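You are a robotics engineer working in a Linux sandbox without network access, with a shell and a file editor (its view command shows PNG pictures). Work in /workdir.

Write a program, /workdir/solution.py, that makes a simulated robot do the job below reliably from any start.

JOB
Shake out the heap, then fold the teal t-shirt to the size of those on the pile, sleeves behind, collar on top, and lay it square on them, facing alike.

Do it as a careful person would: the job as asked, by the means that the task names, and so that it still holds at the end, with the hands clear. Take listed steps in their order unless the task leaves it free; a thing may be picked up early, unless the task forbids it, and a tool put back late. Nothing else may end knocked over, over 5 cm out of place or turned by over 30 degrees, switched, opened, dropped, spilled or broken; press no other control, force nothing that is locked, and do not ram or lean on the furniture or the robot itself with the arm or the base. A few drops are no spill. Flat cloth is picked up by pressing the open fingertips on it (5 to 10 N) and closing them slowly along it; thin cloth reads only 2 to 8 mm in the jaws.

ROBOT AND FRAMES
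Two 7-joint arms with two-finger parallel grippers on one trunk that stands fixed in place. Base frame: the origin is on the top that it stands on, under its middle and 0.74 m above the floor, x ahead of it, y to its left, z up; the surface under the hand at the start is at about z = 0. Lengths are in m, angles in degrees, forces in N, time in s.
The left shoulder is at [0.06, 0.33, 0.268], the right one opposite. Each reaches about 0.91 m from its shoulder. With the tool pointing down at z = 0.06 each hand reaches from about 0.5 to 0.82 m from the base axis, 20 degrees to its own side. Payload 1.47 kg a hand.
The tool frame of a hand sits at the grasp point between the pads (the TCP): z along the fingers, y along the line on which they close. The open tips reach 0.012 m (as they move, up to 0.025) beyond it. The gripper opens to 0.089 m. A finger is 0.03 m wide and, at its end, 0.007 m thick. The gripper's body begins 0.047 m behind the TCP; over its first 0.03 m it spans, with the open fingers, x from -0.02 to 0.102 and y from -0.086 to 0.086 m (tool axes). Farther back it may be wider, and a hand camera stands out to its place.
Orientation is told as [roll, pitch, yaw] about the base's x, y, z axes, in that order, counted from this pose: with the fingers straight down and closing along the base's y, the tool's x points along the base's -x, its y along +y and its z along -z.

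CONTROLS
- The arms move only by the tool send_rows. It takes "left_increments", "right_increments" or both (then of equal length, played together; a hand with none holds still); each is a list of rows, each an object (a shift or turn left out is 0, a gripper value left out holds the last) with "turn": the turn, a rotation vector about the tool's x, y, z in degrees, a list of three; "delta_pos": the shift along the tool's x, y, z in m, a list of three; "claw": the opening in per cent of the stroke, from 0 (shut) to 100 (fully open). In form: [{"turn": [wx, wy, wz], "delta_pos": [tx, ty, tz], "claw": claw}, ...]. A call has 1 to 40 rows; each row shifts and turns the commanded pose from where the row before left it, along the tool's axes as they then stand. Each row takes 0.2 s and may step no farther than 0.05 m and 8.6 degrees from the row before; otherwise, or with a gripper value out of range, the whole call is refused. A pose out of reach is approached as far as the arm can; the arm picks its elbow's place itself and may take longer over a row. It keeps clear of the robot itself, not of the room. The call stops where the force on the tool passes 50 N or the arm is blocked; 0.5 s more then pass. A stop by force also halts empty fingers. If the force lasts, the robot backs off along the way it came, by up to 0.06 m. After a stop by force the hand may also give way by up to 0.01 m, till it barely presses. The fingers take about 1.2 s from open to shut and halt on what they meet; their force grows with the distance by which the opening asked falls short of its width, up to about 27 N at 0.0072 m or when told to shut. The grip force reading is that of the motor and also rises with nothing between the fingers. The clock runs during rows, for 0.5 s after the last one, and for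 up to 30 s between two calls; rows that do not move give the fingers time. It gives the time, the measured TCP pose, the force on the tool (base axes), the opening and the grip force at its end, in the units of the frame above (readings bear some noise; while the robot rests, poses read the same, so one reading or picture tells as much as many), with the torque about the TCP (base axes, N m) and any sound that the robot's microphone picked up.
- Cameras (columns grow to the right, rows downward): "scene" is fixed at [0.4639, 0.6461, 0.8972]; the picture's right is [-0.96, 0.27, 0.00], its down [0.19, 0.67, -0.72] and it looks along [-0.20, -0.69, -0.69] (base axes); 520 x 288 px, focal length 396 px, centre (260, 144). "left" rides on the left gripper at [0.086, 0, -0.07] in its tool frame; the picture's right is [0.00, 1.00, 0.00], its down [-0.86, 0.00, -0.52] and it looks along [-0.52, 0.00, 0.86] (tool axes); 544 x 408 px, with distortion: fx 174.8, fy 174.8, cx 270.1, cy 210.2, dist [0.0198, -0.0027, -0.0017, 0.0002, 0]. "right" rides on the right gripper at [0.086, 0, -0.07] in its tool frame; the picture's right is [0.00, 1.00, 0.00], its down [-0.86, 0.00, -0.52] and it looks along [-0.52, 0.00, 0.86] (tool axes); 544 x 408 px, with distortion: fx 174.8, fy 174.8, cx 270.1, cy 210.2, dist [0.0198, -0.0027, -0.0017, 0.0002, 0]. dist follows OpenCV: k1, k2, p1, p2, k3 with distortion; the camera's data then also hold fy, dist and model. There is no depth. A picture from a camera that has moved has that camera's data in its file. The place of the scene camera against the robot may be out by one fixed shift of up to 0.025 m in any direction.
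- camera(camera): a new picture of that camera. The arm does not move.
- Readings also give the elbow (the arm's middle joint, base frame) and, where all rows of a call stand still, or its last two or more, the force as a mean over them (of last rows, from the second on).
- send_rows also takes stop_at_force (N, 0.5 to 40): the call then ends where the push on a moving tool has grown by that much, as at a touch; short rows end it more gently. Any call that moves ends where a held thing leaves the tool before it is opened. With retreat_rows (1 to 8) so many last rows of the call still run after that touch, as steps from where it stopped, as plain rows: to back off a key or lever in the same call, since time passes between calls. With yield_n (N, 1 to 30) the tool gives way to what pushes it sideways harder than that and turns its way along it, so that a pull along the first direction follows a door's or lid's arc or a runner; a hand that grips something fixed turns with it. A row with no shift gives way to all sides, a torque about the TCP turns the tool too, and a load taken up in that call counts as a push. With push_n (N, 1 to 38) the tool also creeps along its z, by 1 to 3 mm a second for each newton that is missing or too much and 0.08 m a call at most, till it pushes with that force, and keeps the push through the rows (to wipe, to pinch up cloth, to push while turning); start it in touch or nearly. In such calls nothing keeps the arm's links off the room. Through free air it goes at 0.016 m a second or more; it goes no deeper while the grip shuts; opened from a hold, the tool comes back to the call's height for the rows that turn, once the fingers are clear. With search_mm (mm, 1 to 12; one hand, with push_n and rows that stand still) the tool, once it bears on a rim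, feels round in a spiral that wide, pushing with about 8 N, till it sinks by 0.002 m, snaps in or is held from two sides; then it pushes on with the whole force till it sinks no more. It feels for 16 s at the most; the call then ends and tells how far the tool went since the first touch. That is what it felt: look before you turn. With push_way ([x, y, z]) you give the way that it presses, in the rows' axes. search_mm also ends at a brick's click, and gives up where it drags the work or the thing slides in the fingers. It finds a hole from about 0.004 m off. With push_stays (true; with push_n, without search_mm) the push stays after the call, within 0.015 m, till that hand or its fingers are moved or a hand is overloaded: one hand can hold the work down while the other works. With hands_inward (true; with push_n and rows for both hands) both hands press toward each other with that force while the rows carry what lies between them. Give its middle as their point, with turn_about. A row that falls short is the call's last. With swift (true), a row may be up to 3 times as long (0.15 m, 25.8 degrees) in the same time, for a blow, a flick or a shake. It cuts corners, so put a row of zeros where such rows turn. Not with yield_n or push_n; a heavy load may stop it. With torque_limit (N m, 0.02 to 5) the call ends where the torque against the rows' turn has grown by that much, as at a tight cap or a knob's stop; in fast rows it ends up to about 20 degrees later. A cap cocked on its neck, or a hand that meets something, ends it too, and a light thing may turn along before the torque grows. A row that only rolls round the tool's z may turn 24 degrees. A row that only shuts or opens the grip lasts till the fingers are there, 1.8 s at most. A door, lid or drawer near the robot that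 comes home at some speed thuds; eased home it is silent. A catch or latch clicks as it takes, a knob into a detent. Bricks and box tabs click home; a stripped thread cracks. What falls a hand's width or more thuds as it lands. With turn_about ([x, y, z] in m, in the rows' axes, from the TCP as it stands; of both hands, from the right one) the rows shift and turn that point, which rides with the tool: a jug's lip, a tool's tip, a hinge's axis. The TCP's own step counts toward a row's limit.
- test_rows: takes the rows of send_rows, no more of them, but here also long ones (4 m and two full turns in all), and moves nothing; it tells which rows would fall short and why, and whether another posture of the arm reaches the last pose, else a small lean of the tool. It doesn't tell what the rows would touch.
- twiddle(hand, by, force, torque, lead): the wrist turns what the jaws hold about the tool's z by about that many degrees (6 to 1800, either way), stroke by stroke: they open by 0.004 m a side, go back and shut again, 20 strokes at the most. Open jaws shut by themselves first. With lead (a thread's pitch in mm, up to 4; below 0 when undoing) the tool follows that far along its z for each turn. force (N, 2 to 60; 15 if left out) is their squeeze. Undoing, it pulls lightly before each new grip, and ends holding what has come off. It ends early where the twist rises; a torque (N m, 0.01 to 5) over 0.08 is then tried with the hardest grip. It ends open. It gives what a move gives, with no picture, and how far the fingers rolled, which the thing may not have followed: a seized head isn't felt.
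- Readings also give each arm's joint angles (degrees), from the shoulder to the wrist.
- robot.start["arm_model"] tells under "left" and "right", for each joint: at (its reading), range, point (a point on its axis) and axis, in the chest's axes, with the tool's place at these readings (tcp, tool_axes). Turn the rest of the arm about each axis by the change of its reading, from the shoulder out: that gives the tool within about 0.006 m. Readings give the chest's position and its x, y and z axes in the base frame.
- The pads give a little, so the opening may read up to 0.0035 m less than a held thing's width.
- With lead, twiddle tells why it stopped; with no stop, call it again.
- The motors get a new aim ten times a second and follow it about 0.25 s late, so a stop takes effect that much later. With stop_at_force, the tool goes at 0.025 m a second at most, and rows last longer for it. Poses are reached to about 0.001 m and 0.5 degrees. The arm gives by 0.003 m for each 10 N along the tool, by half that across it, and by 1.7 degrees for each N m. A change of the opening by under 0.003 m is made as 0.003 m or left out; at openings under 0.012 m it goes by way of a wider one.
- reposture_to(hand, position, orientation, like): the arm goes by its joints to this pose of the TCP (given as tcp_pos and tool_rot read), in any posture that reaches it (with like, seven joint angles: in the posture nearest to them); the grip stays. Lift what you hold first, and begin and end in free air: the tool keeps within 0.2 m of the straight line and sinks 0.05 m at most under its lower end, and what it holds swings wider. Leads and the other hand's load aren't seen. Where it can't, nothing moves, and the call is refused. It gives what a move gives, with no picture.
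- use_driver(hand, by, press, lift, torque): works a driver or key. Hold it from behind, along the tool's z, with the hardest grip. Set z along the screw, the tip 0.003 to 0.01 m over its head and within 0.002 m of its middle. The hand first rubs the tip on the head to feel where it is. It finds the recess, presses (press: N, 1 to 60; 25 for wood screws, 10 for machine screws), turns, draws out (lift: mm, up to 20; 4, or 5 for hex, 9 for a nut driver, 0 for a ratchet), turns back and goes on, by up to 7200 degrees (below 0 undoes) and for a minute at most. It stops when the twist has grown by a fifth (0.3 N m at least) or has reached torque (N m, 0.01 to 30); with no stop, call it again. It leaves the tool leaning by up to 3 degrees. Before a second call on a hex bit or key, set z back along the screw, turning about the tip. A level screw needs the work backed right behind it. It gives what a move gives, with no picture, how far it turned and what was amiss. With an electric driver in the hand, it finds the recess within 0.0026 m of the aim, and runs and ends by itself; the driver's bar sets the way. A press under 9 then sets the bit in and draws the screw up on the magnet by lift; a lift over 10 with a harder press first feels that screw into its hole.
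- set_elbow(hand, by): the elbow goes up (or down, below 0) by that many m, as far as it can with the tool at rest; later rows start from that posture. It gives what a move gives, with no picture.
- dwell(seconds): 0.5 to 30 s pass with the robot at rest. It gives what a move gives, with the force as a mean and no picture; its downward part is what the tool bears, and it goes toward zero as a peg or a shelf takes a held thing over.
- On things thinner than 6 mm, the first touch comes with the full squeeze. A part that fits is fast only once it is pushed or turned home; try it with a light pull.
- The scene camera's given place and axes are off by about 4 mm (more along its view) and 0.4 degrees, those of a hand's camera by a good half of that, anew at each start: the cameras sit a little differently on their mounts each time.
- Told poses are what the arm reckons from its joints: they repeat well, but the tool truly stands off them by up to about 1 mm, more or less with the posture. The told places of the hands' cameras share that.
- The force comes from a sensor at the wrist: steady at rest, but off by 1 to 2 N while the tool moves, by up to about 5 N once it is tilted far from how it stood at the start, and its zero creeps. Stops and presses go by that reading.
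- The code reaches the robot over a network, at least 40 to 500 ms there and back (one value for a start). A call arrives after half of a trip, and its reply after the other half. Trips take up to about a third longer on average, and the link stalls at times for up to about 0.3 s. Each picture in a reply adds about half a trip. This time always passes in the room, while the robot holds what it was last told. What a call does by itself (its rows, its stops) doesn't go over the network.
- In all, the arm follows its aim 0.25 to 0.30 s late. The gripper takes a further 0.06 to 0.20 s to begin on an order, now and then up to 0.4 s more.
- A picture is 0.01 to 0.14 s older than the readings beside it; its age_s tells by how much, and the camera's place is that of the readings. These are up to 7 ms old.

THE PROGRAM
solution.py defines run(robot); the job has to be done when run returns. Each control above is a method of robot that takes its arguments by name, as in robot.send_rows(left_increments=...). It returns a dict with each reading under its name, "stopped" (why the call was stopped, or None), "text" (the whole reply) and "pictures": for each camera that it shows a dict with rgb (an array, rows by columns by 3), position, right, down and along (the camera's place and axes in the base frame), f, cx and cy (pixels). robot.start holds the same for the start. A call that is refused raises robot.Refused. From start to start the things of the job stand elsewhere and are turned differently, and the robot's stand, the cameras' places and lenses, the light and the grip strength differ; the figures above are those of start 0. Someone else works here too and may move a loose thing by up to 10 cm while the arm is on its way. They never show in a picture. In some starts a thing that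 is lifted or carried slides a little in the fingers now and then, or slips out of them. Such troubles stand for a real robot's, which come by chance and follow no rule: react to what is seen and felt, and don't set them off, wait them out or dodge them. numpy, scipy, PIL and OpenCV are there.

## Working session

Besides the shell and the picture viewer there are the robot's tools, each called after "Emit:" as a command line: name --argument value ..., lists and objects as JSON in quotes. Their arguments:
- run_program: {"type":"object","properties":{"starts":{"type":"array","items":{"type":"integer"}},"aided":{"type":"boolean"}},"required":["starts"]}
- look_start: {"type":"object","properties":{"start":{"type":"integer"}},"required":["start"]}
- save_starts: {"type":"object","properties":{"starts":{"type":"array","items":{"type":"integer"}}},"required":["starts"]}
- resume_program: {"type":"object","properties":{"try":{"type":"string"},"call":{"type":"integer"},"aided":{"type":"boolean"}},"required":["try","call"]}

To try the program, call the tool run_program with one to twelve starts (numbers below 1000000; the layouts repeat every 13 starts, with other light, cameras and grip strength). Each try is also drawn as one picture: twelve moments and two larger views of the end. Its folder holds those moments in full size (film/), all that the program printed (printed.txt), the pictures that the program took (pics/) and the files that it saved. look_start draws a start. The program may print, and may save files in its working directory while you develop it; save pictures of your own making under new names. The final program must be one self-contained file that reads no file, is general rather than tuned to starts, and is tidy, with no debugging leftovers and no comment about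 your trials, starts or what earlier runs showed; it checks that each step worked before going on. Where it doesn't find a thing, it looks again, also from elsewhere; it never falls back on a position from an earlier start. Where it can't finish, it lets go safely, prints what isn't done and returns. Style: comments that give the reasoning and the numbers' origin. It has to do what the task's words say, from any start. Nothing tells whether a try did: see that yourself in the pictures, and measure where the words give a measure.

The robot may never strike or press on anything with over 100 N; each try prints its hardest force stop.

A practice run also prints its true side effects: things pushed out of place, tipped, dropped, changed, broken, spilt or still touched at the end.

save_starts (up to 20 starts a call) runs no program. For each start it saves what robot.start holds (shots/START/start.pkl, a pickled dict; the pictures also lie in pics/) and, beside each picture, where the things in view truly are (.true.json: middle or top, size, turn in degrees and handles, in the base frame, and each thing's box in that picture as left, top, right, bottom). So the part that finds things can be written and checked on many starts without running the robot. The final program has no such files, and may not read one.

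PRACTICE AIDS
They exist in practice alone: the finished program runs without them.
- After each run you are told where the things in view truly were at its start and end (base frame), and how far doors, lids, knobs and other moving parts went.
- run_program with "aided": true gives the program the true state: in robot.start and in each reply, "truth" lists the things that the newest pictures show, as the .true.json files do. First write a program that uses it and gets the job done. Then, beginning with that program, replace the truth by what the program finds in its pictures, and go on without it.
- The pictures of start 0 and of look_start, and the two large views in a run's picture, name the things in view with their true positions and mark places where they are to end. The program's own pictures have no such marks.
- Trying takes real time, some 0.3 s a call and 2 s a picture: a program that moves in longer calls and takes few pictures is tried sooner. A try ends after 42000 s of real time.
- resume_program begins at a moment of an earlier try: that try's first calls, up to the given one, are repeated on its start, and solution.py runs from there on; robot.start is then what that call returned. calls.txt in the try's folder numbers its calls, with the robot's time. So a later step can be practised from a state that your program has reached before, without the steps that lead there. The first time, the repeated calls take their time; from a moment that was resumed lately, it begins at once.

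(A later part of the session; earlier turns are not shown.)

```bash
cd /workdir/dev; cat src/a_geometry.py src/b_pictures.py
```

```text
import numpy as np
import cv2
from scipy import ndimage
from scipy.spatial.transform import Rotation

HANDS = ("left", "right")
OTHER = {"left": "right", "right": "left"}
TOOL_DOWN = np.diag([-1.0, 1.0, -1.0])   # tool axes at roll = pitch = yaw = 0
STROKE = 0.089                           # the gripper's full opening
READY = 0.04                             # the opening at which an empty hand is kept
TIP = 0.025                              # from the TCP to the tips of the shut fingers


class Failure(Exception):
    """A step that did not work; the text says which."""


def unit(v):
    v = np.asarray(v, float)
    return v / max(np.linalg.norm(v), 1e-12)


def heading(v):
    """Direction of a horizontal vector in degrees."""
    return float(np.degrees(np.arctan2(v[1], v[0])))


def direction(degrees):
    return np.array([np.cos(np.radians(degrees)), np.sin(np.radians(degrees))])


def across(v):
    """A horizontal vector turned a quarter turn to the left."""
    return np.array([-v[1], v[0]])


def wrap(degrees):
    return (degrees + 180.0) % 360.0 - 180.0


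def pose(xy, z, yaw=0.0, lean=(0.0, 0.0)):
    """A hand's pose as six numbers that can be blended linearly.

    The place is that of the fingertips, from which held cloth hangs. yaw turns the tool about
    its own axis (0: the fingers close along y and the camera is on the -x side); lean then
    swings the fingers from straight down toward that horizontal direction, by its length in
    degrees."""
    return np.array([xy[0], xy[1], z, yaw, lean[0], lean[1]], float)


def pose_axes(poses):
    """Rotation matrices of an array of poses."""
    p = np.asarray(poses, float).reshape(-1, 6)
    zero = np.zeros(len(p))
    swing = Rotation.from_rotvec(np.stack([p[:, 5], -p[:, 4], zero], 1), degrees=True)
    twist = Rotation.from_rotvec(np.stack([zero, zero, p[:, 3]], 1), degrees=True)
    return ((swing * twist).as_matrix() @ TOOL_DOWN).reshape(np.shape(poses)[:-1] + (3, 3))


def pose_from(position, axes):
    z = axes[:, 2]
    lean = unit(z[:2]) * np.degrees(np.arccos(np.clip(-z[2], -1, 1)))
    swing = Rotation.from_rotvec([lean[1], -lean[0], 0], degrees=True).as_matrix()
    return pose(position, position[2], heading((swing.T @ axes @ TOOL_DOWN)[:, 0]), lean)


def cross(a, b):
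    """np.cross over the last axis, without its overhead."""
    return a[..., [1, 2, 0]] * b[..., [2, 0, 1]] - a[..., [2, 0, 1]] * b[..., [1, 2, 0]]


def from_segment(points, a, b):
    """Distances of points from the segment between a and b."""
    a, b = np.asarray(a, points.dtype), np.asarray(b, points.dtype)
    rel, along = points - a, b - a
    rel = rel - np.clip(rel @ along / (along @ along), 0, 1)[..., None] * along
    return np.sqrt(np.einsum("...i,...i", rel, rel))


class Arm:
    """Kinematics of one arm, from robot.start["arm_model"], for many postures at once."""

    # Balls that cover the hand with its fingers READY: x, y, z in the tool frame and radius.
    HAND_BALLS = np.array([[0, 0, -0.150, 0.042], [0, 0.02, -0.105, 0.038], [0, -0.02, -0.105, 0.038],
                           [0, 0.036, -0.055, 0.028], [0, -0.036, -0.055, 0.028],
                           [0.086, 0, -0.078, 0.022], [0.055, 0, -0.105, 0.018],
                           [0, 0, 0, 0.020]])
    # Radii for shoulder (3), upper arm (2), elbow (2), forearm (4), wrist (3) and last motor (2).
    LINK_RADII = np.array([0.06, 0.055, 0.055, 0.058, 0.058, 0.062, 0.055, 0.052, 0.05, 0.05, 0.045,
                           0.045, 0.045, 0.048, 0.045, 0.045])
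    RADII = np.concatenate([LINK_RADII, HAND_BALLS[:, 3]]).astype(np.float32)
    WRIST = len(LINK_RADII) - 3      # the balls from this one on move with the hand

    def __init__(self, model, chest):
        self.at = np.radians(model["at"])
        self.limits = np.radians(model["range"])
        self.points = np.array(model["point"]) + chest
        self.axes = np.array([unit(a) for a in model["axis"]])
        self.tool = Rotation.from_matrix(np.array(model["tool_axes"]).T).as_matrix()
        self.tip = np.array(model["tcp"]) + chest + TIP * self.tool[:, 2]
        self.skew = np.array([np.cross(np.eye(3), a) for a in self.axes])
        self.skew2 = self.skew @ self.skew
        self.base = self.points[0, :2]

    def forward(self, q):
        """Fingertips, tool axes, joint points and joint axes for postures q (n by 7, radians)."""
        turn = (q - self.at)[:, :, None, None]
        spin = np.eye(3) + np.sin(turn) * self.skew + (1 - np.cos(turn)) * self.skew2
        links = np.empty_like(spin)
        links[:, 0] = spin[:, 0]
        for i in range(1, 7):
            links[:, i] = links[:, i - 1] @ spin[:, i]
        steps = np.diff(np.vstack([self.points, self.tip]), axis=0)
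        chain = self.points[0] + np.cumsum((links @ steps[:, :, None])[..., 0], axis=1)
        points = np.concatenate([np.broadcast_to(self.points[0], (len(q), 1, 3)), chain[:, :6]], 1)
        return chain[:, 6], links[:, 6] @ self.tool, points, (links @ self.axes[:, :, None])[..., 0]

    def correction(self, q, places, axes):
        """The smallest joint step toward fingertip places and tool axes, by damped least
        squares, and the Jacobians it rests on."""
        tip, tool, points, joint_axes = self.forward(q)
        twist = 0.5 * cross(tool.swapaxes(1, 2), axes.swapaxes(1, 2)).sum(1)
        error = np.concatenate([places - tip, twist], 1)
        jac = np.concatenate([cross(joint_axes, tip[:, None] - points), joint_axes], 2).swapaxes(1, 2)
        gram = jac @ jac.swapaxes(1, 2)
        step = jac.swapaxes(1, 2) @ np.linalg.solve(gram + 1e-4 * np.eye(6), error[..., None])
        return np.clip(step[..., 0], -0.5, 0.5), jac

    def follow(self, q, paths):
        """Postures along paths (n by steps by 6) from postures q, and how nimble each is.

        The robot's controller takes the smallest joint step for each row, so the same is done
        here. Nimbleness is about 0.1 in an easy posture and 0 in a singular one."""
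        goals = pose_axes(paths)
        q = np.array(np.broadcast_to(q, (len(paths), 7)))
        postures, nimble = np.empty(paths.shape[:2] + (7,)), np.empty(paths.shape[:2])
        for k in range(paths.shape[1]):
            for _ in range(2):
                step, jac = self.correction(q, paths[:, k, :3], goals[:, k])
                q = q + step
            postures[:, k] = q
            nimble[:, k] = np.sqrt(np.abs(np.linalg.det(jac @ jac.swapaxes(1, 2))))
        return postures, nimble

    def untwisting(self, q):
        """Postures that hold the tool still while the third joint goes back toward zero."""
        tip, tool, _, _ = self.forward(q[None])
        postures = [q]
        while abs(q[2]) > 0.06 and len(postures) < 40:
            free = np.linalg.svd(self.correction(q[None], tip, tool)[1][0])[2][-1]
            if abs(free[2]) < 0.1:
                break
            q = q - 0.12 * free * np.sign(free[2] * q[2])
            for _ in range(2):
                q = q + self.correction(q[None], tip, tool)[0][0]
            postures.append(q)
        return np.array(postures)

    def wound(self, q, now, goals, ahead):
        """The yaws of goals, wound by whole turns so that the last joint stays off its stop.

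        From posture q at pose now, that joint makes up for the arm's swing about its base."""
        def swing(poses):
            rel = poses[..., :2] - self.base
            return np.degrees(np.arctan2(rel @ across(ahead), rel @ ahead))

        sense = np.sign(self.axes[6] @ self.tool[:, 2])
        middle = now[..., 3] + sense * np.degrees(q[..., 6]) + swing(goals) - swing(now)
        return middle + wrap(goals[..., 3] - middle)

    def balls(self, q):
        """Centres of the balls (radii: RADII) that cover the arm in postures q (... by 7)."""
        tip, tool, p, axes = self.forward(np.reshape(q, (-1, 7)))
        tcp = tip - TIP * tool[:, :, 2]
        # The forearm lies on the fifth joint's axis, which passes beside the elbow.
        root = p[:, 4] + axes[:, 4] * ((p[:, 3] - p[:, 4]) * axes[:, 4]).sum(1, keepdims=True)
        upper, fore = p[:, 2] - p[:, 1], p[:, 4] - root
        # The housings of shoulder, elbow and wrist bulge along their joints' axes, to mirrored
        # sides on the two arms (whose first axes point up and down).
        side = axes * self.axes[0, 2]
        links = [p[:, 1], p[:, 1] + 0.06 * side[:, 1], p[:, 1] + 0.28 * upper + 0.05 * side[:, 1],
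                 p[:, 1] + 0.5 * upper, p[:, 1] + 0.78 * upper - 0.02 * side[:, 3],
                 p[:, 3], p[:, 3] - 0.055 * side[:, 3]]
        links += [root + fore * t for t in (0.12, 0.35, 0.56, 0.78)]
        links += [root + 0.76 * fore - 0.055 * side[:, 5], p[:, 4] - 0.062 * side[:, 5], p[:, 4]]
        links += [tcp - tool[:, :, 2] * back for back in (0.255, 0.20)]
        hand = tcp[:, None] + self.HAND_BALLS[:, :3] @ tool.swapaxes(1, 2)
        balls = np.concatenate([np.stack(links, 1), hand], 1).astype(np.float32)
        return balls.reshape(np.shape(q)[:-1] + (-1, 3))


class Room:
    """The table and what limits the arms around it.

    Table coordinates are (depth, run): the distance from the back edge and from the left end.
    The sizes were measured in the cameras' pictures; where the table stands is found anew."""

    LENGTH, DEPTH = 1.19, 0.60
    SHELF_DEPTH, SHELF_HEIGHT = 0.26, 0.64
    # The post between the arms (ends and radius): its foot, its bracket, and the rod that
    # leans backward.
    POST = [([0, 0, 0], [0, 0, 0.05], 0.052), ([0.04, 0, 0.12], [-0.04, 0, 0.12], 0.04),
            ([-0.004, 0, 0.12], [-0.2, 0, 0.9], 0.025)]

    def __init__(self, corner, angle):
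        self.corner = np.asarray(corner, float)      # back left corner
        self.angle = angle
        self.ahead = direction(angle)                # toward the wall
        self.left = across(self.ahead)

    def place(self, depth, run):
        return self.corner - depth * self.ahead - run * self.left

    def depth(self, points):
        return (self.corner - np.asarray(points)[..., :2]) @ self.ahead

    def run(self, points):
        return (self.corner - np.asarray(points)[..., :2]) @ self.left

    def clearance(self, balls, radii):
        """Distances of balls from the nearest of walls, shelf and post."""
        depth, z = self.depth(balls), balls[..., 2]
        # The shelf's brackets slope down to 0.04 m below it at the wall.
        out, below = depth - self.SHELF_DEPTH, self.SHELF_HEIGHT - z - np.maximum(0.04 - 0.27 * depth, 0)
        shelf = np.where((out > 0) & (below > 0), np.hypot(out, below), np.maximum(out, below))
        post = [from_segment(balls, a, b) - radius for a, b, radius in self.POST]
        return np.minimum.reduce([depth, self.LENGTH + 0.01 - self.run(balls), shelf] + post) - radii


# ---------------------------------------------------------------- pictures

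def project(picture, points):
    """Pixel columns and rows of points (base frame), and which of them lie in the picture."""
    rel = (points - picture["position"]).astype(np.float32)
    axes = np.array([picture["right"], picture["down"], picture["along"]], np.float32)
    x, y, z = np.moveaxis(rel @ axes.T, -1, 0)
    ahead = z > 0.02
    x, y = x / np.maximum(z, 0.02), y / np.maximum(z, 0.02)
    # Far outside the picture the distortion polynomial would fold back, so r2 is capped.
    r2 = np.minimum(x * x + y * y, 5)
    if picture.get("dist") is not None:
        k1, k2, p1, p2, k3 = (float(k) for k in picture["dist"])
        scale = 1 + r2 * (k1 + r2 * (k2 + r2 * k3))
        x, y = (x * scale + 2 * p1 * x * y + p2 * (r2 + 2 * x * x),
                y * scale + 2 * p2 * x * y + p1 * (r2 + 2 * y * y))
    u = picture["f"] * x + picture["cx"]
    v = picture.get("fy", picture["f"]) * y + picture["cy"]
    rows, cols = picture["rgb"].shape[:2]
    return u, v, ahead & (u >= 0) & (u <= cols - 1) & (v >= 0) & (v <= rows - 1)


def own_gripper(picture, wide_open=False):
    """The pixels of a hand camera's picture that its own gripper covers, generously."""
    mask = np.zeros(picture["rgb"].shape[:2], np.uint8)
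    # Outline of the right half, in focal lengths from the picture's centre.
    fingers = ([[0, 0.66], [0.44, 0.66], [0.32, 0.38], [0.36, 0.11], [0.56, 0.11], [0.84, 0.50]] if wide_open
               else [[0, 0.04], [0.31, 0.04], [0.62, 0.50]])
    half = np.array(fingers + [[1.7, 1.0], [1.7, 1.5], [0, 1.5]])
    for side in (1, -1):
        outline = half * [side, 1] * picture["f"] + [picture["cx"], picture["cy"]]
        cv2.fillPoly(mask, [outline.astype(np.int32)], 1)
    return mask > 0


def sample(picture, image, points, hidden=None):
    """The values of image (same size as the picture) at points, and where they are valid."""
    u, v, seen = project(picture, points)
    u, v = u.astype(np.float32), v.astype(np.float32)
    if hidden is not None:
        seen &= cv2.remap(hidden.astype(np.uint8), u, v, cv2.INTER_NEAREST) == 0
    return cv2.remap(image, u, v, cv2.INTER_LINEAR), seen


def find_room(pictures):
    """The table's place from hand cameras' pictures: the dark joint between top and wall gives
    its back edge, and the steps in brightness at its two ends give the rest."""
    views = []
    for p in pictures:
        grey = cv2.GaussianBlur(p["rgb"].astype(np.float32).mean(2), (0, 0), 1.0)
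        views.append((p, np.log(grey + 5), own_gripper(p, True) | (saturation(p["rgb"]) > 0.3)))

    def levels(angle, aheads, lefts):
        a, b = np.meshgrid(aheads, lefts, indexing="ij")
        xy = a[..., None] * direction(angle) + b[..., None] * across(direction(angle))
        points = np.dstack([xy, np.zeros_like(a)])
        return [sample(p, grey, points, hidden) for p, grey, hidden in views]

    def joint(angle, aheads):
        total, count = 0, 0
        for grey, seen in levels(angle, aheads, np.arange(-0.9, 0.9, 0.02)):
            ridge = np.minimum(grey[:-10], grey[10:]) - grey[5:-5]
            ok = seen[:-10] & seen[10:] & seen[5:-5]
            total, count = total + (np.clip(ridge, 0, 0.3) * ok).sum(1), count + ok.sum(1)
        score = total / (count + 10)
        return score.max(), angle, aheads[5 + score.argmax()]

    aheads = np.arange(0.3, 0.8, 0.004)
    _, angle, _ = max(joint(a, aheads) for a in np.arange(-25, 25.1, 1.5))
    strength, angle, back = max(joint(a, aheads) for a in angle + np.arange(-1, 1.01, 0.25))
    if strength < 0.03:
        raise Failure("the table's back edge was not found")

    lefts = np.arange(-1.3, 1.3, 0.005)
    steps = np.zeros(len(lefts))
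    for grey, seen in levels(angle, back - np.arange(0.02, 0.32, 0.01), lefts):
        ok = seen[:, 4:] & seen[:, :-4]
        step = (np.minimum(np.abs(grey[:, 4:] - grey[:, :-4]), 0.15) * ok).sum(0) / (ok.sum(0) + 5)
        steps[2:-2] = np.maximum(steps[2:-2], step)
    span = int(round(Room.LENGTH / 0.005))
    both = ndimage.gaussian_filter1d(steps[span:] + steps[:-span], 1.5)
    # Both arms stand on the table, 0.33 m to either side.
    both[(lefts[span:] < 0.3) | (lefts[:-span] > -0.3)] = 0
    end = lefts[span + both.argmax()]
    return Room(back * direction(angle) + end * across(direction(angle)), angle)


def saturation(rgb):
    rgb = cv2.blur(rgb, (3, 3)).astype(np.float32)
    return (rgb.max(2) - rgb.min(2)) / (rgb.max(2) + 10)
```

```bash
cd /workdir/dev; cat src/c_body.py src/d_sight.py src/e_steps.py
```

```text
# ---------------------------------------------------------------- moving the arms

def subdivide(waypoints, step, turn):
    """Poses along waypoints (... by m by 6), at most step m and turn degrees apart.

    All leading entries share the number of poses, so that two hands stay in time."""
    legs = np.diff(waypoints, axis=-2)
    need = np.maximum(np.linalg.norm(legs[..., :3], axis=-1) / step,
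                      (np.abs(legs[..., 3]) + np.linalg.norm(legs[..., 4:], axis=-1)) / turn)
    counts = np.ceil(need.reshape(-1, need.shape[-1]).max(0) - 1e-6).astype(int)
    counts[-1] = max(counts[-1], 1)
    return np.concatenate([waypoints[..., i, None, :] + legs[..., i, None, :] * (np.arange(1, n + 1) / n)[:, None]
                           for i, n in enumerate(counts) if n], axis=-2)


def nearest(balls_a, balls_b):
    """Least gap between two arms' balls; leading axes broadcast."""
    squares = ((balls_a ** 2).sum(-1)[..., :, None] + (balls_b ** 2).sum(-1)[..., None, :]
               - 2 * balls_a @ balls_b.swapaxes(-1, -2))
    return (np.sqrt(np.maximum(squares, 0)) - Arm.RADII[:, None] - Arm.RADII).min((-1, -2))


class Step:
    """One stretch of a hand's route: its choices and their drawbacks, in seconds.

    A fresh step takes an empty hand, over the top, to one of the poses in choices (n by 6).
    In later steps (n by waypoints by 6) the hand turns evenly to the last waypoint's lean and
    yaw, and that yaw is counted from the one at which the cloth was taken."""

    def __init__(self, choices, costs=0.0, fresh=False):
        self.choices = np.asarray(choices, float)
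        self.costs = np.broadcast_to(costs, len(self.choices))
        self.fresh = fresh


STAY = Step(np.zeros((1, 0, 6)))
CLEAR = 0.09      # the height at which empty fingers travel, above the heap's rim and the pile


class Routes:
    """The routes of one hand that are still in the running, step by step."""

    def __init__(self, body, hand):
        self.body, self.hand, self.arm = body, hand, body.arms[hand]
        self.q = body.joints(hand)[None]
        self.last = body.aim[hand][None]
        self.yaw = np.array([body.taken_at[hand]])
        self.cost, self.margin = np.zeros(1), np.ones(1)
        self.balls = np.zeros((1, 0, len(Arm.RADII), 3), np.float32)
        self.waypoints = []
        self.now = body.margins(hand, self.q)[0][0]

    def worth_trying(self, step):
        """The choices that leave the wrist (0.27 m behind the fingertips) in reach and free."""
        ends = step.choices if step.fresh else step.choices[:, -1]
        wrists = ends[:, :3] - 0.27 * pose_axes(ends)[:, :, 2]
        reach = np.linalg.norm(wrists - self.arm.points[0], axis=1)
        room = np.minimum.reduce([self.body.room.clearance(wrists, 0.045), reach - 0.2, 0.74 - reach])
        return np.flatnonzero(room >= min(0, room.max()))

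    def ways(self, step):
        """Every route continued by every choice, from its last pose on; whose continuation
        each is, and what the choice costs."""
        if step is STAY:
            return self.last[:, None], np.arange(len(self.q)), 0
        tried = self.worth_trying(step)
        parent, choice = np.repeat(np.arange(len(self.q)), len(tried)), np.tile(tried, len(self.q))
        last, ends = self.last[parent], step.choices[choice]
        if step.fresh:
            ends[:, 3] = self.arm.wound(self.q[parent], last, ends, self.body.room.ahead)
            ways = np.stack([last, last, ends, ends], 1)
            ways[:, 1:3, 2] = np.maximum(ways[:, 1:3, 2], CLEAR)
        else:
            ways = np.concatenate([last[:, None], ends], 1)
            ways[:, -1, 3] += self.yaw[parent]
            ways[..., 3:] = np.linspace(ways[:, 0, 3:], ways[:, -1, 3:], ways.shape[1], axis=1)
        return ways, parent, step.costs[choice]

    def extend(self, fresh, ways, parent, cost, paths, partner=None, idle=None):
        """Keeps the best continuations. partner is the path of the other hand's fingers where
        that hand moves too, idle the other arm's balls where it does not."""
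        body = self.body
        q, nimble = self.arm.follow(self.q[parent], paths)
        margin, balls = body.margins(self.hand, q)
        short = np.linalg.norm(balls[..., -1, :] + TIP * pose_axes(paths)[..., 2] - paths[..., :3], axis=-1)
        margin = np.minimum(margin, 0.03 - 5 * short)
        # A hand in a tight spot may leave it: the shortfall is forgiven at first, unless it grows.
        fade = body.fade(self.balls.shape[1] + np.arange(paths.shape[1]))
        margin = margin + max(0, body.WANTED_MARGIN - self.now) * fade * (margin > self.now - 0.001)
        if idle is not None:
            margin = np.minimum(margin, nearest(balls, idle) + body.too_close() * fade)
        margin = margin.min(1)
        # Joint travel stands for time. Near a singular posture the joints race and the real
        # arm may go another way than foreseen, so such routes are made dear.
        travel = np.abs(np.diff(np.concatenate([self.q[parent, None], q], 1), axis=1)).max(2).sum(1)
        cost = (cost + self.cost[parent] + body.penalty(margin) + travel / 1.5
                + 4 * np.maximum(0, 1 - nimble.min(1) / 0.035) ** 2 * 3)
        if partner is not None:
            # Two hands that each keep to their side of the middle between them cannot meet.
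            apart = paths[..., :3] - partner
            apart /= np.linalg.norm(apart, axis=-1, keepdims=True) + 1e-9
            near = balls[:, :, Arm.WRIST:] - (paths[..., None, :3] + partner[:, None]) / 2
            side = (np.einsum("ntbi,nti->ntb", near, apart) - Arm.RADII[Arm.WRIST:]).min((1, 2))
            cost += 30 * np.maximum(0, 0.01 - side)
        yaw = ways[:, -1, 3] if fresh else self.yaw[parent]
        # The last joint has a stop, so a grip that looks dear now may be the only one that can
        # go on: the best few of each way to take the cloth are kept.
        order = np.argsort(cost)
        order = order[cost[order] < cost[order[0]] + 50]
        family = np.round(yaw[order] / 90)
        keep = np.concatenate([order[family == f][:max(3, 10 // len(set(family)))] for f in set(family)])
        keep = keep[np.argsort(cost[keep])][:12]
        old = parent[keep]
        self.waypoints = [w[old] for w in self.waypoints] + [ways[keep, 1:]]
        self.balls = np.concatenate([self.balls[old], balls[keep]], 1)
        self.margin = np.minimum(self.margin[old], margin[keep])
        self.q, self.last, self.yaw, self.cost = q[keep, -1], ways[keep, -1], yaw[keep], cost[keep]


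class Body:
    """The two arms: absolute poses, routes that are checked against the room, and pictures."""

    WANTED_MARGIN = 0.02     # more clearance than this earns a route nothing
    LEAST_MARGIN = -0.002    # the balls are a little larger than the links

    def __init__(self, robot):
        self.robot = robot
        self.reading = dict(robot.start)
        chest = np.array(robot.start["chest position"])
        self.arms = {h: Arm(robot.start["arm_model"][h], chest) for h in HANDS}
        self.aim = {h: self.measured(h) for h in HANDS}
        self.taken_at = {h: self.aim[h][3] for h in HANDS}
        self.holding = set()
        self.room = None

    def measured(self, hand):
        turn = Rotation.from_euler("xyz", self.reading[hand + "_tool_rot"], degrees=True)
        axes = turn.as_matrix() @ TOOL_DOWN
        return pose_from(self.reading[hand + "_tcp_pos"] + TIP * axes[:, 2], axes)

    def joints(self, hand):
        return np.radians(self.reading[hand + "_joint angles"])

    def balls(self, hand):
        return self.arms[hand].balls(self.joints(hand))

    def gap(self, hand):
        return self.reading[hand + "_finger_gap"]

    def force(self, hand):
        return np.array(self.reading[hand + "_wrist_force"])

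    def picture(self, camera):
        return self.robot.camera(camera=camera)["pictures"][camera]

    # ---- checking routes

    def margins(self, hand, q):
        """The room that postures q leave, and their balls.

        Nearness to a joint's limit counts as lack of room, too: 1 degree as 2 mm."""
        arm = self.arms[hand]
        balls = arm.balls(q)
        spare = np.degrees(np.minimum(q - arm.limits[:, 0], arm.limits[:, 1] - q))
        spare[..., 3] = np.minimum(spare[..., 3], np.degrees(q[..., 3]) - 30)   # a stretched elbow

        def from_column(base):
            return from_segment(balls, [*base, 0], [*base, 0.30]) - 0.068 - Arm.RADII

        # The fingers (the last ball) are meant to touch the table.
        gaps = [self.room.clearance(balls, Arm.RADII)[..., 1:], (balls[..., 2] - Arm.RADII + 0.01)[..., :-1],
                from_column(arm.base)[..., Arm.WRIST:], from_column(self.arms[OTHER[hand]].base),
                0.002 * (spare - 4)]
        return np.minimum.reduce([g.min(-1) for g in gaps]), balls

    def penalty(self, margin):
        return (100 * np.maximum(0, self.WANTED_MARGIN - margin)
                + (margin < self.LEAST_MARGIN) * (100 - 1000 * margin))

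    @staticmethod
    def fade(index):
        return np.clip(1.3 - 0.3 * index, 0, 1)

    def too_close(self):
        return max(0, self.WANTED_MARGIN - nearest(self.balls("left"), self.balls("right")))

    def search(self, steps):
        """The best way through steps (a list for one hand, or two lists of equal length).

        Gives each step's waypoints by hand, the least margin on the way, and the cost."""
        hands = list(steps)
        routes = [Routes(self, h) for h in hands]
        for pair in zip(*steps.values()):
            ways, parents, costs = zip(*(r.ways(step) for r, step in zip(routes, pair)))
            longest = max(2, *(w.shape[1] for w in ways))
            ways = [np.pad(w, [(0, 0), (0, longest - w.shape[1]), (0, 0)], "edge") for w in ways]
            paths = np.split(subdivide(np.concatenate(ways), 0.06, 22), [len(ways[0])])
            for i, hand in enumerate(hands):
                other = ({"partner": paths[1 - i][..., :3].mean(0)} if len(hands) == 2
                         else {"idle": self.balls(OTHER[hand])})
                routes[i].extend(pair[i].fresh, ways[i], parents[i], costs[i], paths[i], **other)
        if len(hands) == 1:
            picks, margin, cost = [0], routes[0].margin[0], routes[0].cost[0]
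        else:
            a, b = routes
            forgiven = self.too_close() * self.fade(np.arange(a.balls.shape[1]))
            between = np.array([(nearest(balls, b.balls) + forgiven).min(1) for balls in a.balls])
            total = a.cost[:, None] + b.cost + self.penalty(between)
            picks = np.unravel_index(np.argmin(total), total.shape)
            margin, cost = min(a.margin[picks[0]], b.margin[picks[1]], between[picks]), total[picks]
        legs = [{h: r.waypoints[k][i] for h, r, i in zip(hands, routes, picks)}
                for k in range(len(routes[0].waypoints))]
        return legs, margin, cost

    def aside(self, hand):
        """A step that takes an empty hand to an easy place near its own arm."""
        base, aim = self.arms[hand].base, self.aim[hand]
        outward = self.room.left * np.sign(base[1])
        places = [(0.18, -0.28), (0.26, -0.12), (0.26, 0.03), (0.24, 0.16), (0.18, 0.28), (0.1, 0.36)]
        return Step([pose(base + ahead * self.room.ahead + out * outward, z, aim[3] + turn)
                     for ahead, out in places for z in (0.12, 0.24) for turn in (-80, 0, 80)], fresh=True)

    def detour(self, hand):
        """A short first step that gets an empty hand out of an awkward place."""
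        aim = self.aim[hand]
        shifts = [0.1 * direction(self.room.angle + d) for d in range(0, 360, 60)]
        return Step([pose(aim[:2] + shift, max(aim[2] + rise, CLEAR), aim[3], aim[4:] * 0.3)
                     for shift in shifts for rise in (-0.06, 0.06)], fresh=True)

    def best(self, steps):
        """As search. Where room is short, an idle, empty hand makes way, and empty hands may
        set off by a detour; the legs that this adds are joined to the first one."""
        found = self.search(steps)
        first = next(iter(steps))
        idle = OTHER[first]
        tries = []
        if idle not in steps and idle not in self.holding:
            tries.append({**steps, idle: [self.aside(idle)] + [STAY] * (len(steps[first]) - 1)})
        if any(s[0].fresh for s in steps.values()):
            tries += [{h: [self.detour(h) if s[0].fresh else STAY] + s for h, s in t.items()}
                      for t in [steps] + tries]
        for attempt in tries:
            if found[1] > 0.006:
                break
            legs, margin, cost = self.search(attempt)
            if cost < found[2]:
                extra = 1 + len(legs) - len(steps[first])
                start = {h: np.vstack([leg[h] for leg in legs[:extra]]) for h in attempt}
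                found = [start] + [{h: leg[h] for h in steps} for leg in legs[extra:]], margin, cost
        return found

    def plan(self, steps, what):
        """As best, but gives the waypoints alone, and fails where even the best has no room."""
        legs, margin, _ = self.best(steps)
        if margin < self.LEAST_MARGIN:
            raise Failure(f"the arms have no room for {what} ({margin:.3f} m)")
        return legs

    # ---- sending rows

    def send(self, paths, openings=None, **options):
        """Plays poses, one a row. openings maps a hand to one opening in m, or one for each row."""
        count = len(next(iter(paths.values())))
        for first in range(0, count, 40):
            rows = {}
            for hand, path in paths.items():
                poses = np.vstack([self.aim[hand], path[first:first + 40]])
                back = pose_axes(poses).swapaxes(1, 2)
                tcp = poses[:, :3] - TIP * back[:, 2]
                shifts = (back[:-1] @ np.diff(tcp, axis=0)[..., None])[..., 0]
                turns = Rotation.from_matrix(back[:-1] @ back[1:].swapaxes(1, 2)).as_rotvec(degrees=True)
                rows[hand] = [{"delta_pos": s.tolist(), "turn": t.tolist()} for s, t in zip(shifts, turns)]
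                if openings and hand in openings:
                    for row, opening in zip(rows[hand], np.broadcast_to(openings[hand], count)[first:]):
                        row["claw"] = float(np.clip(100 * opening / STROKE, 0, 100))
                self.aim[hand] = poses[-1]
            reply = self.robot.send_rows(**{h + "_increments": r for h, r in rows.items()}, **options)
            self.reading.update(reply)
            for hand in paths:
                now = self.measured(hand)
                now[3] = self.aim[hand][3] + wrap(now[3] - self.aim[hand][3])
                # Under load the arm gives way, so there the pose asked for is the better guess.
                loaded = np.linalg.norm(self.force(hand)) > 3 and np.linalg.norm((now - self.aim[hand])[:3]) < 0.01
                if reply["stopped"] or "push_n" in options or not loaded:
                    self.aim[hand] = now
            if reply["stopped"]:
                return reply["stopped"]
        return None

    def move(self, legs, openings=None, speed=0.22, rest=0, **options):
        """Goes through the waypoints of legs at speed (m/s), then stands still for rest rows."""
        hands = list(legs[0])
        ways = {h: self.aim[h][None] for h in hands}
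        for leg in legs:
            count = len(next(iter(leg.values())))
            ways = {h: np.vstack([way, leg[h] if h in leg else way[[-1] * count]]) for h, way in ways.items()}
        ways = np.array(list(ways.values()))
        swift = speed > 0.225
        # A row lasts 0.2 s, and may turn by 8.6 degrees (a swift one by 25.8).
        paths = subdivide(ways, speed * 0.2, 20 if swift else 8.2)
        if swift:
            # Half steps at both ends, so that the hand sets off and arrives gently.
            first, last = (ways[:, :1] + paths[:, :1]) / 2, paths[:, -1:]
            before = paths[:, -2:-1] if paths.shape[1] > 1 else first
            paths = np.concatenate([first, paths[:, :-1], (before + last) / 2, last], 1)
            options["swift"] = True
        paths = np.concatenate([paths] + [paths[:, -1:]] * rest, 1)
        return self.send(dict(zip(hands, paths)), openings, **options)

    def go(self, legs, openings=None, **options):
        """As move, for moves that nothing should stop."""
        stopped = self.move(legs, openings, **options)
        if stopped:
            raise Failure(stopped)

    def grip(self, openings):
        """Only opens or shuts; such a row lasts till the fingers are there."""
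        self.send({h: self.aim[h][None] for h in openings}, openings)

    def untwist(self, hand):
        """The upper arm's roll creeps over many moves, toward singular postures; this brings it
        back, as far as there is room, with the hand in free air."""
        now = self.joints(hand)
        if abs(now[2]) < np.radians(40):
            return
        least = min(0.012, self.margins(hand, now[None])[0][0])
        for goal in self.arms[hand].untwisting(now)[:4:-2]:
            margin, balls = self.margins(hand, np.linspace(now, goal, 12))
            if min(margin.min(), nearest(balls, self.balls(OTHER[hand])).min()) >= least:
                break
        else:
            return
        try:
            self.reading.update(self.robot.reposture_to(
                hand=hand, position=self.reading[hand + "_tcp_pos"],
                orientation=self.reading[hand + "_tool_rot"], like=np.degrees(goal).tolist()))
        except self.robot.Refused:
            return      # the arm works on as it stands
        self.aim[hand] = self.measured(hand)


# ---------------------------------------------------------------- seeing the table from above

CELL = 0.002                                # the size of a cell of the top view, about one pixel
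CAMERA_PLACE = np.array([0.086, 0, -0.095])  # a hand camera from the fingertips, and its axes
CAMERA_AXES = np.array([[0, 1, 0], [-0.856, 0, -0.517], [-0.517, 0, 0.856]])


def tealness(rgb):
    """Green over red: about 0.7 on the shirts, in light and shade, and under 0.2 on all else."""
    rgb = cv2.GaussianBlur(rgb, (0, 0), 0.7).astype(np.float32)
    return (rgb[..., 1] - rgb[..., 0]) / (rgb[..., 1] + 8)


def warmth(rgb):
    """Red over blue: about 0.8 on the print, 0.45 on the wooden board, near 0 on the table."""
    rgb = cv2.GaussianBlur(rgb, (0, 0), 0.7).astype(np.float32)
    return (rgb[..., 0] - rgb[..., 2]) / (rgb[..., 0] + 8)


def covered_by_arms(picture, balls, radii):
    mask = np.zeros(picture["rgb"].shape[:2], np.uint8)
    ring = np.stack([np.cos(np.arange(12) * np.pi / 6), np.sin(np.arange(12) * np.pi / 6)], 1)
    for centre, radius in zip(balls, radii):
        ray = centre - picture["position"]
        if ray @ picture["along"] < 0.2 * np.linalg.norm(ray):
            continue
        side = unit(np.cross(ray, picture["down"]))
        u, v, _ = project(picture, centre + radius * ring @ [side, unit(np.cross(ray, side))])
        outline = np.clip(np.stack([u, v], 1), -2000, 2000).astype(np.int32)
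        cv2.fillPoly(mask, [cv2.convexHull(outline)], 1)
    return mask > 0


class TopView:
    """Pictures laid onto a level plane. Rows run away from the wall, columns to the right."""

    def __init__(self, room, shots, height=0.004):
        self.room = room
        self.shots = shots
        self.origin = np.array([-0.03, -0.08])     # depth and run of the first cell
        depth, run = np.meshgrid(np.arange(-0.03, room.DEPTH + 0.06, CELL),
                                 np.arange(-0.08, room.LENGTH + 0.02, CELL), indexing="ij")
        self.xy = room.place(depth[..., None], run[..., None])
        points = np.dstack([self.xy, np.full(depth.shape, height)])
        self.rgb = np.zeros(depth.shape + (3,), np.uint8)
        self.teal = np.zeros(depth.shape, np.float32)
        self.warm = np.zeros(depth.shape, np.float32)
        self.least_teal = np.full(depth.shape, 9, np.float32)
        best = np.zeros(depth.shape)
        for picture, hidden in shots:
            rgb, seen = sample(picture, picture["rgb"], points, hidden)
            teal = tealness(rgb)
            # Each cell is taken from the picture that looks down on it most steeply.
            rays = picture["position"] - points
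            steep = seen * rays[..., 2] / np.linalg.norm(rays, axis=2)
            use = steep > best
            best = np.maximum(best, steep)
            self.rgb[use], self.teal[use], self.warm[use] = rgb[use], teal[use], warmth(rgb)[use]
            self.least_teal[seen] = np.minimum(self.least_teal, np.maximum(teal, warmth(rgb) - 0.2))[seen]
        self.seen = best > 0
        self.least_teal[~self.seen] = 0

    def cell(self, xy):
        """Row and column (not rounded) of base frame points."""
        return (np.stack([self.room.depth(xy), self.room.run(xy)], -1) - self.origin) / CELL

    def at(self, image, xy):
        rc = np.rint(self.cell(xy)).astype(int)
        return image[np.clip(rc[..., 0], 0, image.shape[0] - 1), np.clip(rc[..., 1], 0, image.shape[1] - 1)]


def largest_part(mask):
    labels, count = ndimage.label(mask)
    if not count:
        return mask
    return labels == 1 + np.argmax(np.bincount(labels.ravel())[1:])


class Eyes:
    """Takes the hand cameras to where they see a stretch of the table."""

    def __init__(self, body):
        self.body = body
        self.lens = {h: body.robot.start["pictures"][h] for h in HANDS}
        self.blind = {h: own_gripper(self.lens[h]) for h in HANDS}

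    def shot(self, hand):
        """A picture, and the pixels in it that the robot itself covers."""
        picture = self.body.picture(hand)
        own = Arm.WRIST
        balls = np.vstack([self.body.balls(OTHER[hand]), self.body.balls(hand)[:own]])
        radii = np.concatenate([Arm.RADII, Arm.RADII[:own]]) + 0.005
        return picture, self.blind[hand] | covered_by_arms(picture, balls, radii)

    def viewpoints(self, hand, points, centres, heights=(0.30, 0.37)):
        """A step to poses with the camera over one of centres, dearer the more of points it misses."""
        goals = np.array([pose(c, z, yaw, -tilt * direction(yaw))
                          for c in centres for z in heights for tilt in (0, 14, 28)
                          for yaw in self.body.room.angle + np.arange(-180, 180, 45)])
        axes = pose_axes(goals)
        cameras = goals[:, :3].copy()
        goals[:, :3] -= axes @ CAMERA_PLACE
        targets = np.column_stack([points, np.zeros(len(points))])
        costs = []
        for camera, tool in zip(cameras, axes):
            right, down, along = CAMERA_AXES @ tool.T
            u, v, seen = project({**self.lens[hand], "position": camera, "right": right,
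                                  "down": down, "along": along}, targets)
            seen[seen] = ~self.blind[hand][v[seen].astype(int), u[seen].astype(int)]
            slant = np.linalg.norm(targets[:, :2] - camera[:2], axis=1) / camera[2]
            costs.append(25 * (1 - seen.mean()) + 3 * slant.mean())
        order = np.argsort(costs)[:90]
        return Step(goals[order], np.array(costs)[order], fresh=True)


# ---------------------------------------------------------------- steps that routes are made of

def leans(*sizes):
    return np.array([(0, 0)] + [size * direction(d) for size in sizes for d in range(0, 360, 45)])


HIGH_LEANS = leans(25, 45, 65, 85)     # under the shelf a raised hand has to lie nearly level
LOW_LEANS = leans(15, 30, 45, 60)


def through(points, turn=0.0, twists=(0,), choices=HIGH_LEANS, weight=1.0, liked=(0, 0)):
    """A step through points that ends turned by turn and any of twists, with any lean in choices."""
    ends = np.array([[turn + twist, *lean] for twist in twists for lean in choices])
    ways = np.zeros((len(ends), len(points), 6))
    ways[..., :3], ways[..., 3:] = points, ends[:, None]
    costs = np.abs(ends[:, 0] - turn) + np.linalg.norm(ends[:, 1:] - liked, axis=1)
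    return Step(ways, weight * costs / 60)


def down_to(xy, closing, height, twists=(0,)):
    """A step to just over a place to pinch, with the fingers closing along closing.

    The hand may tilt about that line only, so that both fingers touch alike; the lower corner
    of the 0.03 m wide fingers then comes first."""
    ways, costs = [], []
    for twist in twists:
        for yaw in heading(closing) + twist + np.array([-90, 90]):
            for tilt in (0, -12, 12, -24, 24, -36, 36):
                z = height + 0.015 * abs(np.sin(np.radians(tilt)))
                ways.append(pose(xy, z, yaw, tilt * direction(yaw)))
                costs.append((tilt / 18) ** 2 + abs(twist) / 20)
    return Step(ways, costs, fresh=True)


def arc(start, end, height, count=6):
    """Points on an arch from start to end (each x, y, z) that rises by height."""
    angles = np.pi * np.arange(1, count + 1) / count
    points = start + (np.asarray(end) - start) * (1 - np.cos(angles))[:, None] / 2
    points[:, 2] += height * np.sin(angles)
    return points
```

```bash
cd /workdir/dev; cat common.py e4.py e5.py dbg.py build.sh
```

```text
def grid_points(room,d0,d1,r0,r1):
    return np.array([room.place(d,r) for d in np.linspace(d0,d1,5) for r in np.linspace(r0,r1,7)])
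def look(b,eyes,want):
    steps={}
    for h,pts in want.items():
        c=pts.mean(0); cs=[c+b.room.ahead*a+b.room.left*l for a in(-.08,0,.08) for l in(-.1,0,.1)]
        steps[h]=[eyes.viewpoints(h,pts,cs)]
    b.go(b.plan(steps,'a look'),{h:READY for h in want},speed=0.5)
    shots=[eyes.shot(h) for h in want]
    for h in want: b.untwist(h)
    return shots
def shirt_mask(view,rmax):
    m=(view.least_teal>0.33)&(view.room.run(view.xy)<rmax)
    return ndimage.binary_fill_holes(largest_part(ndimage.binary_opening(m,iterations=1)))
def tip_of(view,mask,u):
    P=view.xy[mask]; s=P@u; tip=P[s>s.max()-0.004].mean(0); d=np.linalg.norm(P-tip,axis=1)
    out=unit(P[d<0.025].mean(0)-P[d<0.07].mean(0)); return P[d<0.028].mean(0),out
def P3(xy,z): return np.array([xy[0],xy[1],z])
HOVER=0.012
def pinch(b,leg,hands,opening=0.04,feel=False):
    b.go([leg],{h:opening for h in hands},speed=0.45)
    leg={h:leg[h] for h in hands}; b.holding|=set(hands)
    for h in leg: b.taken_at[h]=b.aim[h][3]
    def closing(h,n):
        return b.aim[h]+np.outer(np.arange(1,n+1)%2*0.0002,[1,0,0,0,0,0])
    if feel:
        b.send({h:closing(h,10) for h in leg},{h:np.r_[[opening]*4,np.linspace(opening,0,5),0] for h in leg},push_n=7)
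    else:
        b.send({h:leg[h][-1]-np.outer([.6,1],[0,0,HOVER+0.001,0,0,0]) for h in leg})
        b.send({h:closing(h,6) for h in leg},{h:np.r_[np.linspace(opening,0,5)[1:],0,0] for h in leg})
def release(b,hands,opening=0.04):
    b.grip({h:opening for h in hands}); b.holding-=set(hands)
def both(f): return {h:f(h,s) for h,s in(('left',-1),('right',1))}
def spread(b,grasps,mid=0.39,say=lambda t:None,feel=False):
    room=b.room; P=lambda d,r,z:P3(room.place(d,r),z)
    line=grasps['left'][0]-grasps['right'][0]; w=np.linalg.norm(line); turn=wrap(heading(room.left)-heading(line))
    tw=(-40,0,40)
    def lay(s,w,d):
        return [through([P(d/2+.02,mid+s*w/2,0.19)],turn,tw,HIGH_LEANS,0.3),through([P(0.03,mid+s*w/2,0.014)],turn,(-25,0,25),LOW_LEANS,2)]
    best=None
    for d in (0.39,0.36,0.32):
        def steps(h,s):
            g=grasps[h]; top=P(d,mid+s*w/2,0.41)
            first=down_to(g[0],g[1],HOVER,g[2]) if g[1] is not None else STAY
            return [first,through([P3(g[0]*.6+top[:2]*.4,0.2)],turn*.4,tw,HIGH_LEANS,0.3),through([top],turn,tw,HIGH_LEANS,0.3)]+lay(s,w,d)
        t=_time.process_time(); legs,margin,cost=b.best(both(steps)); print('   spread plan',d,round(float(margin),3),round(float(cost),1),'cpu',round(_time.process_time()-t,1))
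        if margin>b.LEAST_MARGIN: break
    else: raise Failure('no room to spread')
    pinch(b,legs[0],[h for h in HANDS if grasps[h][1] is not None],feel=feel)
    b.go(legs[1:3],speed=0.3); say('lifted')
    room_for=min(0.48-w,0.2)
    while room_for>0.01:
        out=both(lambda h,s:[through([P(d,mid+s*(w+room_for)/2,0.41)],b.aim[h][3]-b.taken_at[h],(0,),[b.aim[h][4:]])])
        legs,margin,_=b.search(out)
        if margin>b.LEAST_MARGIN:
            st=b.move(legs,speed=0.025,stop_at_force=2.5); break
        room_for-=0.04
    w=np.linalg.norm((b.aim['left']-b.aim['right'])[:2]); say(f'stretched {w:.3f}')
    w-=0.02
    a=both(lambda h,s:np.r_[P(d,mid+s*w/2,0.41),b.aim[h][3:]]); k=np.array([*room.ahead*0.06,-0.02,0,0,0])
    b.send({h:np.array([a[h],a[h]+k,a[h],a[h]+k,a[h],a[h]]) for h in HANDS},swift=True); say('shaken')
    b.go(b.plan(both(lambda h,s:lay(s,w,d)),'laying'),speed=0.2); say('laid')
    release(b,HANDS)
    return w
def fold(b,moves,feel=False,opening=0.04,say=lambda t:None):
    """moves: hand -> (from xy, to xy, closing, arch height, end z)"""
    def steps(h):
        p,q,c,height,z=moves[h]; A=arc(P3(p,0.003),P3(q,z),height); back=unit(p-q)
        return [down_to(p,c,HOVER+(0.004 if feel else 0),(0,-20,20)),through(A[:3],0,(-20,0,20),LOW_LEANS,1),through(A[3:],0,(-20,0,20),LOW_LEANS,1.5,back*25)]
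    legs=b.plan({h:steps(h) for h in moves},'a fold')
    pinch(b,legs[0],list(moves),opening,feel)
    b.go(legs[1:],speed=0.15); say('folded')
    release(b,moves,0.03)
def viewer(robot,b,eyes):
    room=b.room
    def see(tag,hands=HANDS):
        want={'left':grid_points(room,.02,.45,.14,.45),'right':grid_points(room,.02,.45,.35,.66)}
        v=TopView(room,look(b,eyes,{h:want[h] for h in hands})); dump(v,tag,robot=robot); robot.say(tag); return v
    return see
def folds(robot,b,see,v):
    room=b.room; m=shirt_mask(v,0.63)
    K=np.array(robot.shirt()['own_corners'])[:,:2]; hem=K[:2].mean(0); up=unit(across(K[0]-K[1]))
    if up@(K[2:].mean(0)-hem)<0: up=-up
    side=across(up); side=side*np.sign(side@room.left); W=np.linalg.norm(K[0]-K[1])
    L=((v.xy[m]-hem)@up).max(); print('W',W,'L',L)
    at=lambda x,y:hem+side*x+up*y
    F=0.092
    for h,s in(('left',1),('right',-1)):
        g,out=tip_of(v,m,side*s); x=(g-hem)@side; print('sleeve',x,(g-hem)@up)
        fold(b,{h:(g,g+side*2*(s*F-x),up,0.065,0.02)},say=robot.say)
    see('sleeves')
    x=W/2-0.014
    fold(b,{h:(at(s*x,0.045),at(s*(2*F-x),0.045),up,0.03,0.014) for h,s in(('left',1),)},say=robot.say)
    fold(b,{h:(at(s*x,0.045),at(s*(2*F-x),0.045),up,0.03,0.014) for h,s in(('right',-1),)},say=robot.say)
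    see('sides')
    yf=L-0.225; y=0.018
    fold(b,{h:(at(s*.072,y),at(s*.072,2*yf-y),side,0.09,0.025) for h,s in(('left',1),('right',-1))},feel=True,say=robot.say)
    v=see('packet')
def resumed(robot):
    robot.start={**START9,**robot.start}
    robot.start['pictures']={h:robot.camera(camera=h)['pictures'][h] for h in HANDS}
    b=Body(robot); room=b.room=Room([0.43617351,0.44725124],6.5); eyes=Eyes(b)
    P=room.place
    see=viewer(robot,b,eyes)
    gl,gr=P(.303,.272),P(.349,.511); c=unit(gl-gr)
    spread(b,{'left':(gl,c,(0,-20,20)),'right':(gr,c,(0,-20,20))},say=robot.say)
    folds(robot,b,see,see('flat'))
def rim_tips(v,m):
    sharp=cv2.GaussianBlur(m.astype(np.float32),(0,0),0.022/CELL); rim=m&~ndimage.binary_erosion(m)
    P=v.xy[rim]; S=sharp[rim]; A=v.xy[m]; out=[]
    for k in np.argsort(S):
        if all(np.linalg.norm(P[k]-o[2])>0.05 for o in out):
            d=np.linalg.norm(A-P[k],axis=1); out.append((A[d<0.028].mean(0),unit(A[d<0.025].mean(0)-A[d<0.07].mean(0)),P[k],S[k]))
        if len(out)==5: break
    return out
def hang_steps(b,g,out):
    P=lambda d,r,z:P3(b.room.place(d,r),z); top=P(.17,.6,.5); tw=(-90,0,90)
    return [down_to(g,across(out),HOVER+0.004,(0,-30,30,-60,60,90)),through([P3(g*.7+b.room.place(.17,.35)*.3,.22)],0,(-50,0,50),HIGH_LEANS,.3),
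            through([P(.17,.42,.42)],0,tw,HIGH_LEANS,.2),through([top],0,tw,HIGH_LEANS,.2),through([P(.15,.35,.27)],0,tw,HIGH_LEANS,.2),through([P(.14,.1,.04)],0,tw,LOW_LEANS,.5)]
def fresh(robot):
    b=Body(robot); room=b.room=find_room([robot.start['pictures'][h] for h in HANDS]); eyes=Eyes(b); see=viewer(robot,b,eyes)
    print('room',room.corner,room.angle)
    v=TopView(room,look(b,eyes,{'left':grid_points(room,.15,.5,.1,.45),'right':grid_points(room,.1,.58,.72,1.1)})); m=shirt_mask(v,0.6)
    tips=rim_tips(v,m); dump(v,'survey',[t[0] for t in tips],[[t[0],t[0]+t[1]*.03] for t in tips],robot)
    for i in range(3):
        for g,out,*_ in tips:
            t=_time.process_time(); legs,margin,cost=b.best({'left':hang_steps(b,g,out)}); print('   hang plan',g.round(3),round(float(margin),3),round(float(cost),1),'cpu',round(_time.process_time()-t,1))
            if margin>0.005: break
        else: raise Failure('no grasp')
        pinch(b,legs[0],['left'],0.05,True)
        b.go(legs[1:4],speed=0.35); robot.say('hung')
        a=b.aim['left']; d=a-[0,0,0.11,0,0,0]
        b.send({'left':np.array([d,a,d,a,d,a,a,a])},swift=True); robot.say('shaken')
        b.go(legs[4:],speed=0.3); robot.say('trailed')
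        v=TopView(room,look(b,eyes,{'right':grid_points(room,.03,.3,.3,.62)})); m=shirt_mask(v,0.64)
        g,out=tip_of(v,m,-room.left); length=np.linalg.norm(g-b.aim['left'][:2]); dump(v,'tip',[g],[[g,g+out*.05]],robot); print('length',length)
        if length>0.35 or i==2: break
        release(b,['left']); tips=[(g,out)]
    w=spread(b,{'left':(b.aim['left'][:2],None,None),'right':(g,across(out),(0,-30,30,-60,60,90))},say=robot.say,feel=True)
    for j in range(3):
        v=see('spread'); m=shirt_mask(v,0.64)
        K=np.array(robot.shirt()['own_corners'])[:2,:2]; inside=v.at(ndimage.distance_transform_edt(m)*CELL,K); print('hem inside',inside,np.linalg.norm(K[0]-K[1]))
        hem=inside.max()<0.03 and np.linalg.norm(K[0]-K[1])>0.22
        if hem:
            K=K[np.argsort(room.run(K))]; c=unit(K[0]-K[1]); up=across(c); up*=np.sign(up@(v.xy[m].mean(0)-K[0]))
            gr={'left':(K[0]-c*.026+up*.016,c,(0,-20,20,-45,45)),'right':(K[1]+c*.026+up*.016,c,(0,-20,20,-45,45))}
        else:
            ends=[tip_of(v,m,room.left+room.ahead*.5),tip_of(v,m,-room.left+room.ahead*.5)]; apex=tip_of(v,m,-room.ahead)
            pair=[ends[0],apex] if room.run(apex[0])>0.36 else [apex,ends[1]]
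            gr={h:(p[0],across(p[1]),(0,-30,30,-60,60,90)) for h,p in zip(HANDS,pair)}
        w=spread(b,gr,say=robot.say)
        if hem:
            v=see('flat')
            if robot.clock<115 and robot.shirt()['lies_open']>0.8: folds(robot,b,see,v)
            return
    see('last')
def run(robot):
    robot=Logged(robot)
    try: (fresh if 'arm_model' in robot.start and robot.start['clock']<1 else resumed)(robot)
    except Failure as f: print('FAILED',f)


# ======== development logging (not part of the final program)
import time as _time, pickle as _pickle
from PIL import Image as _Image
_T0=_time.time()
_LOG=[None]
def print(*a):
    if _LOG[0] is None: _LOG[0]=open('log.txt','w')
    _LOG[0].write(' '.join(str(x) for x in a)+'\n'); _LOG[0].flush()
class Logged:
    def __init__(s,robot):
        s.r=robot; s.start=robot.start; s.Refused=robot.Refused; s.n=0; s.truth=robot.start.get('truth'); s.clock=0
    def __getattr__(s,name):
        f=getattr(s.r,name)
        def call(**kw):
            r=f(**kw); s.n+=1
            if r.get('truth'): s.truth=r['truth']
            if name=='camera':
                print(f"[{s.n}] cam {kw['camera']}"); return r
            s.clock=r.get('clock')
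            line=f"[{s.n}] t={r.get('clock')} real={_time.time()-_T0:.0f}"
            for h in HANDS:
                if h+'_increments' in kw or kw.get('hand')==h:
                    line+=f" | {h[0].upper()} {np.round(r[h+'_tcp_pos'],3).tolist()} F{r[h+'_wrist_force']} g{r[h+'_finger_gap']*1000:.1f}"
            if r.get('stopped'): line+=' STOP '+r['stopped']
            for l in r.get('text','').split('\n'):
                if ':' not in l and l.strip() and not l.startswith('stopped'): line+=' ## '+l
            print(line)
            with open('state.txt','a') as fh: fh.write(repr({'n':s.n,**{k:v for k,v in r.items() if k not in('text','pictures')}})+'\n')
            return r
        return call
    def shirt(s):
        for t in s.truth or []:
            if t['name']=='teal t-shirt': return t
    def say(s,tag):
        t=s.shirt()
        if t: print('   ',tag,'corners',t['own_corners'],'neck',t['neck'],'open',t['lies_open'],'top',t['top_z'])
_NV=[0]
def dump(view,tag,marks=(),lines=(),robot=None):
    im=view.rgb.copy()
    pt=lambda m:tuple(int(round(x)) for x in view.cell(np.asarray(m)[:2])[::-1])
    for m in marks: cv2.circle(im,pt(m),3,(255,0,0),-1)
    for l in lines: cv2.polylines(im,[np.array([pt(m) for m in l],np.int32)],False,(255,0,255),1)
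    t=robot.shirt() if robot else None
    if t:
        for k,c in enumerate(t['own_corners']+[t['neck']]): cv2.putText(im,'hhssn'[k],pt(c),0,0.45,(255,255,0),1)
    _NV[0]+=1; name=f'v{_NV[0]:02d}_{tag}'
    _Image.fromarray(im).save(name+'.png')
    _pickle.dump({'shots':view.shots,'corner':view.room.corner,'angle':view.room.angle,'truth':t},open(name+'.pkl','wb'))
    print('    view',name)
#!/bin/bash
# build.sh exp.py : sources + debug + experiment -> solution.py
cd /workdir/dev; cat src/*.py dbg.py "$@" > ../solution.py
```

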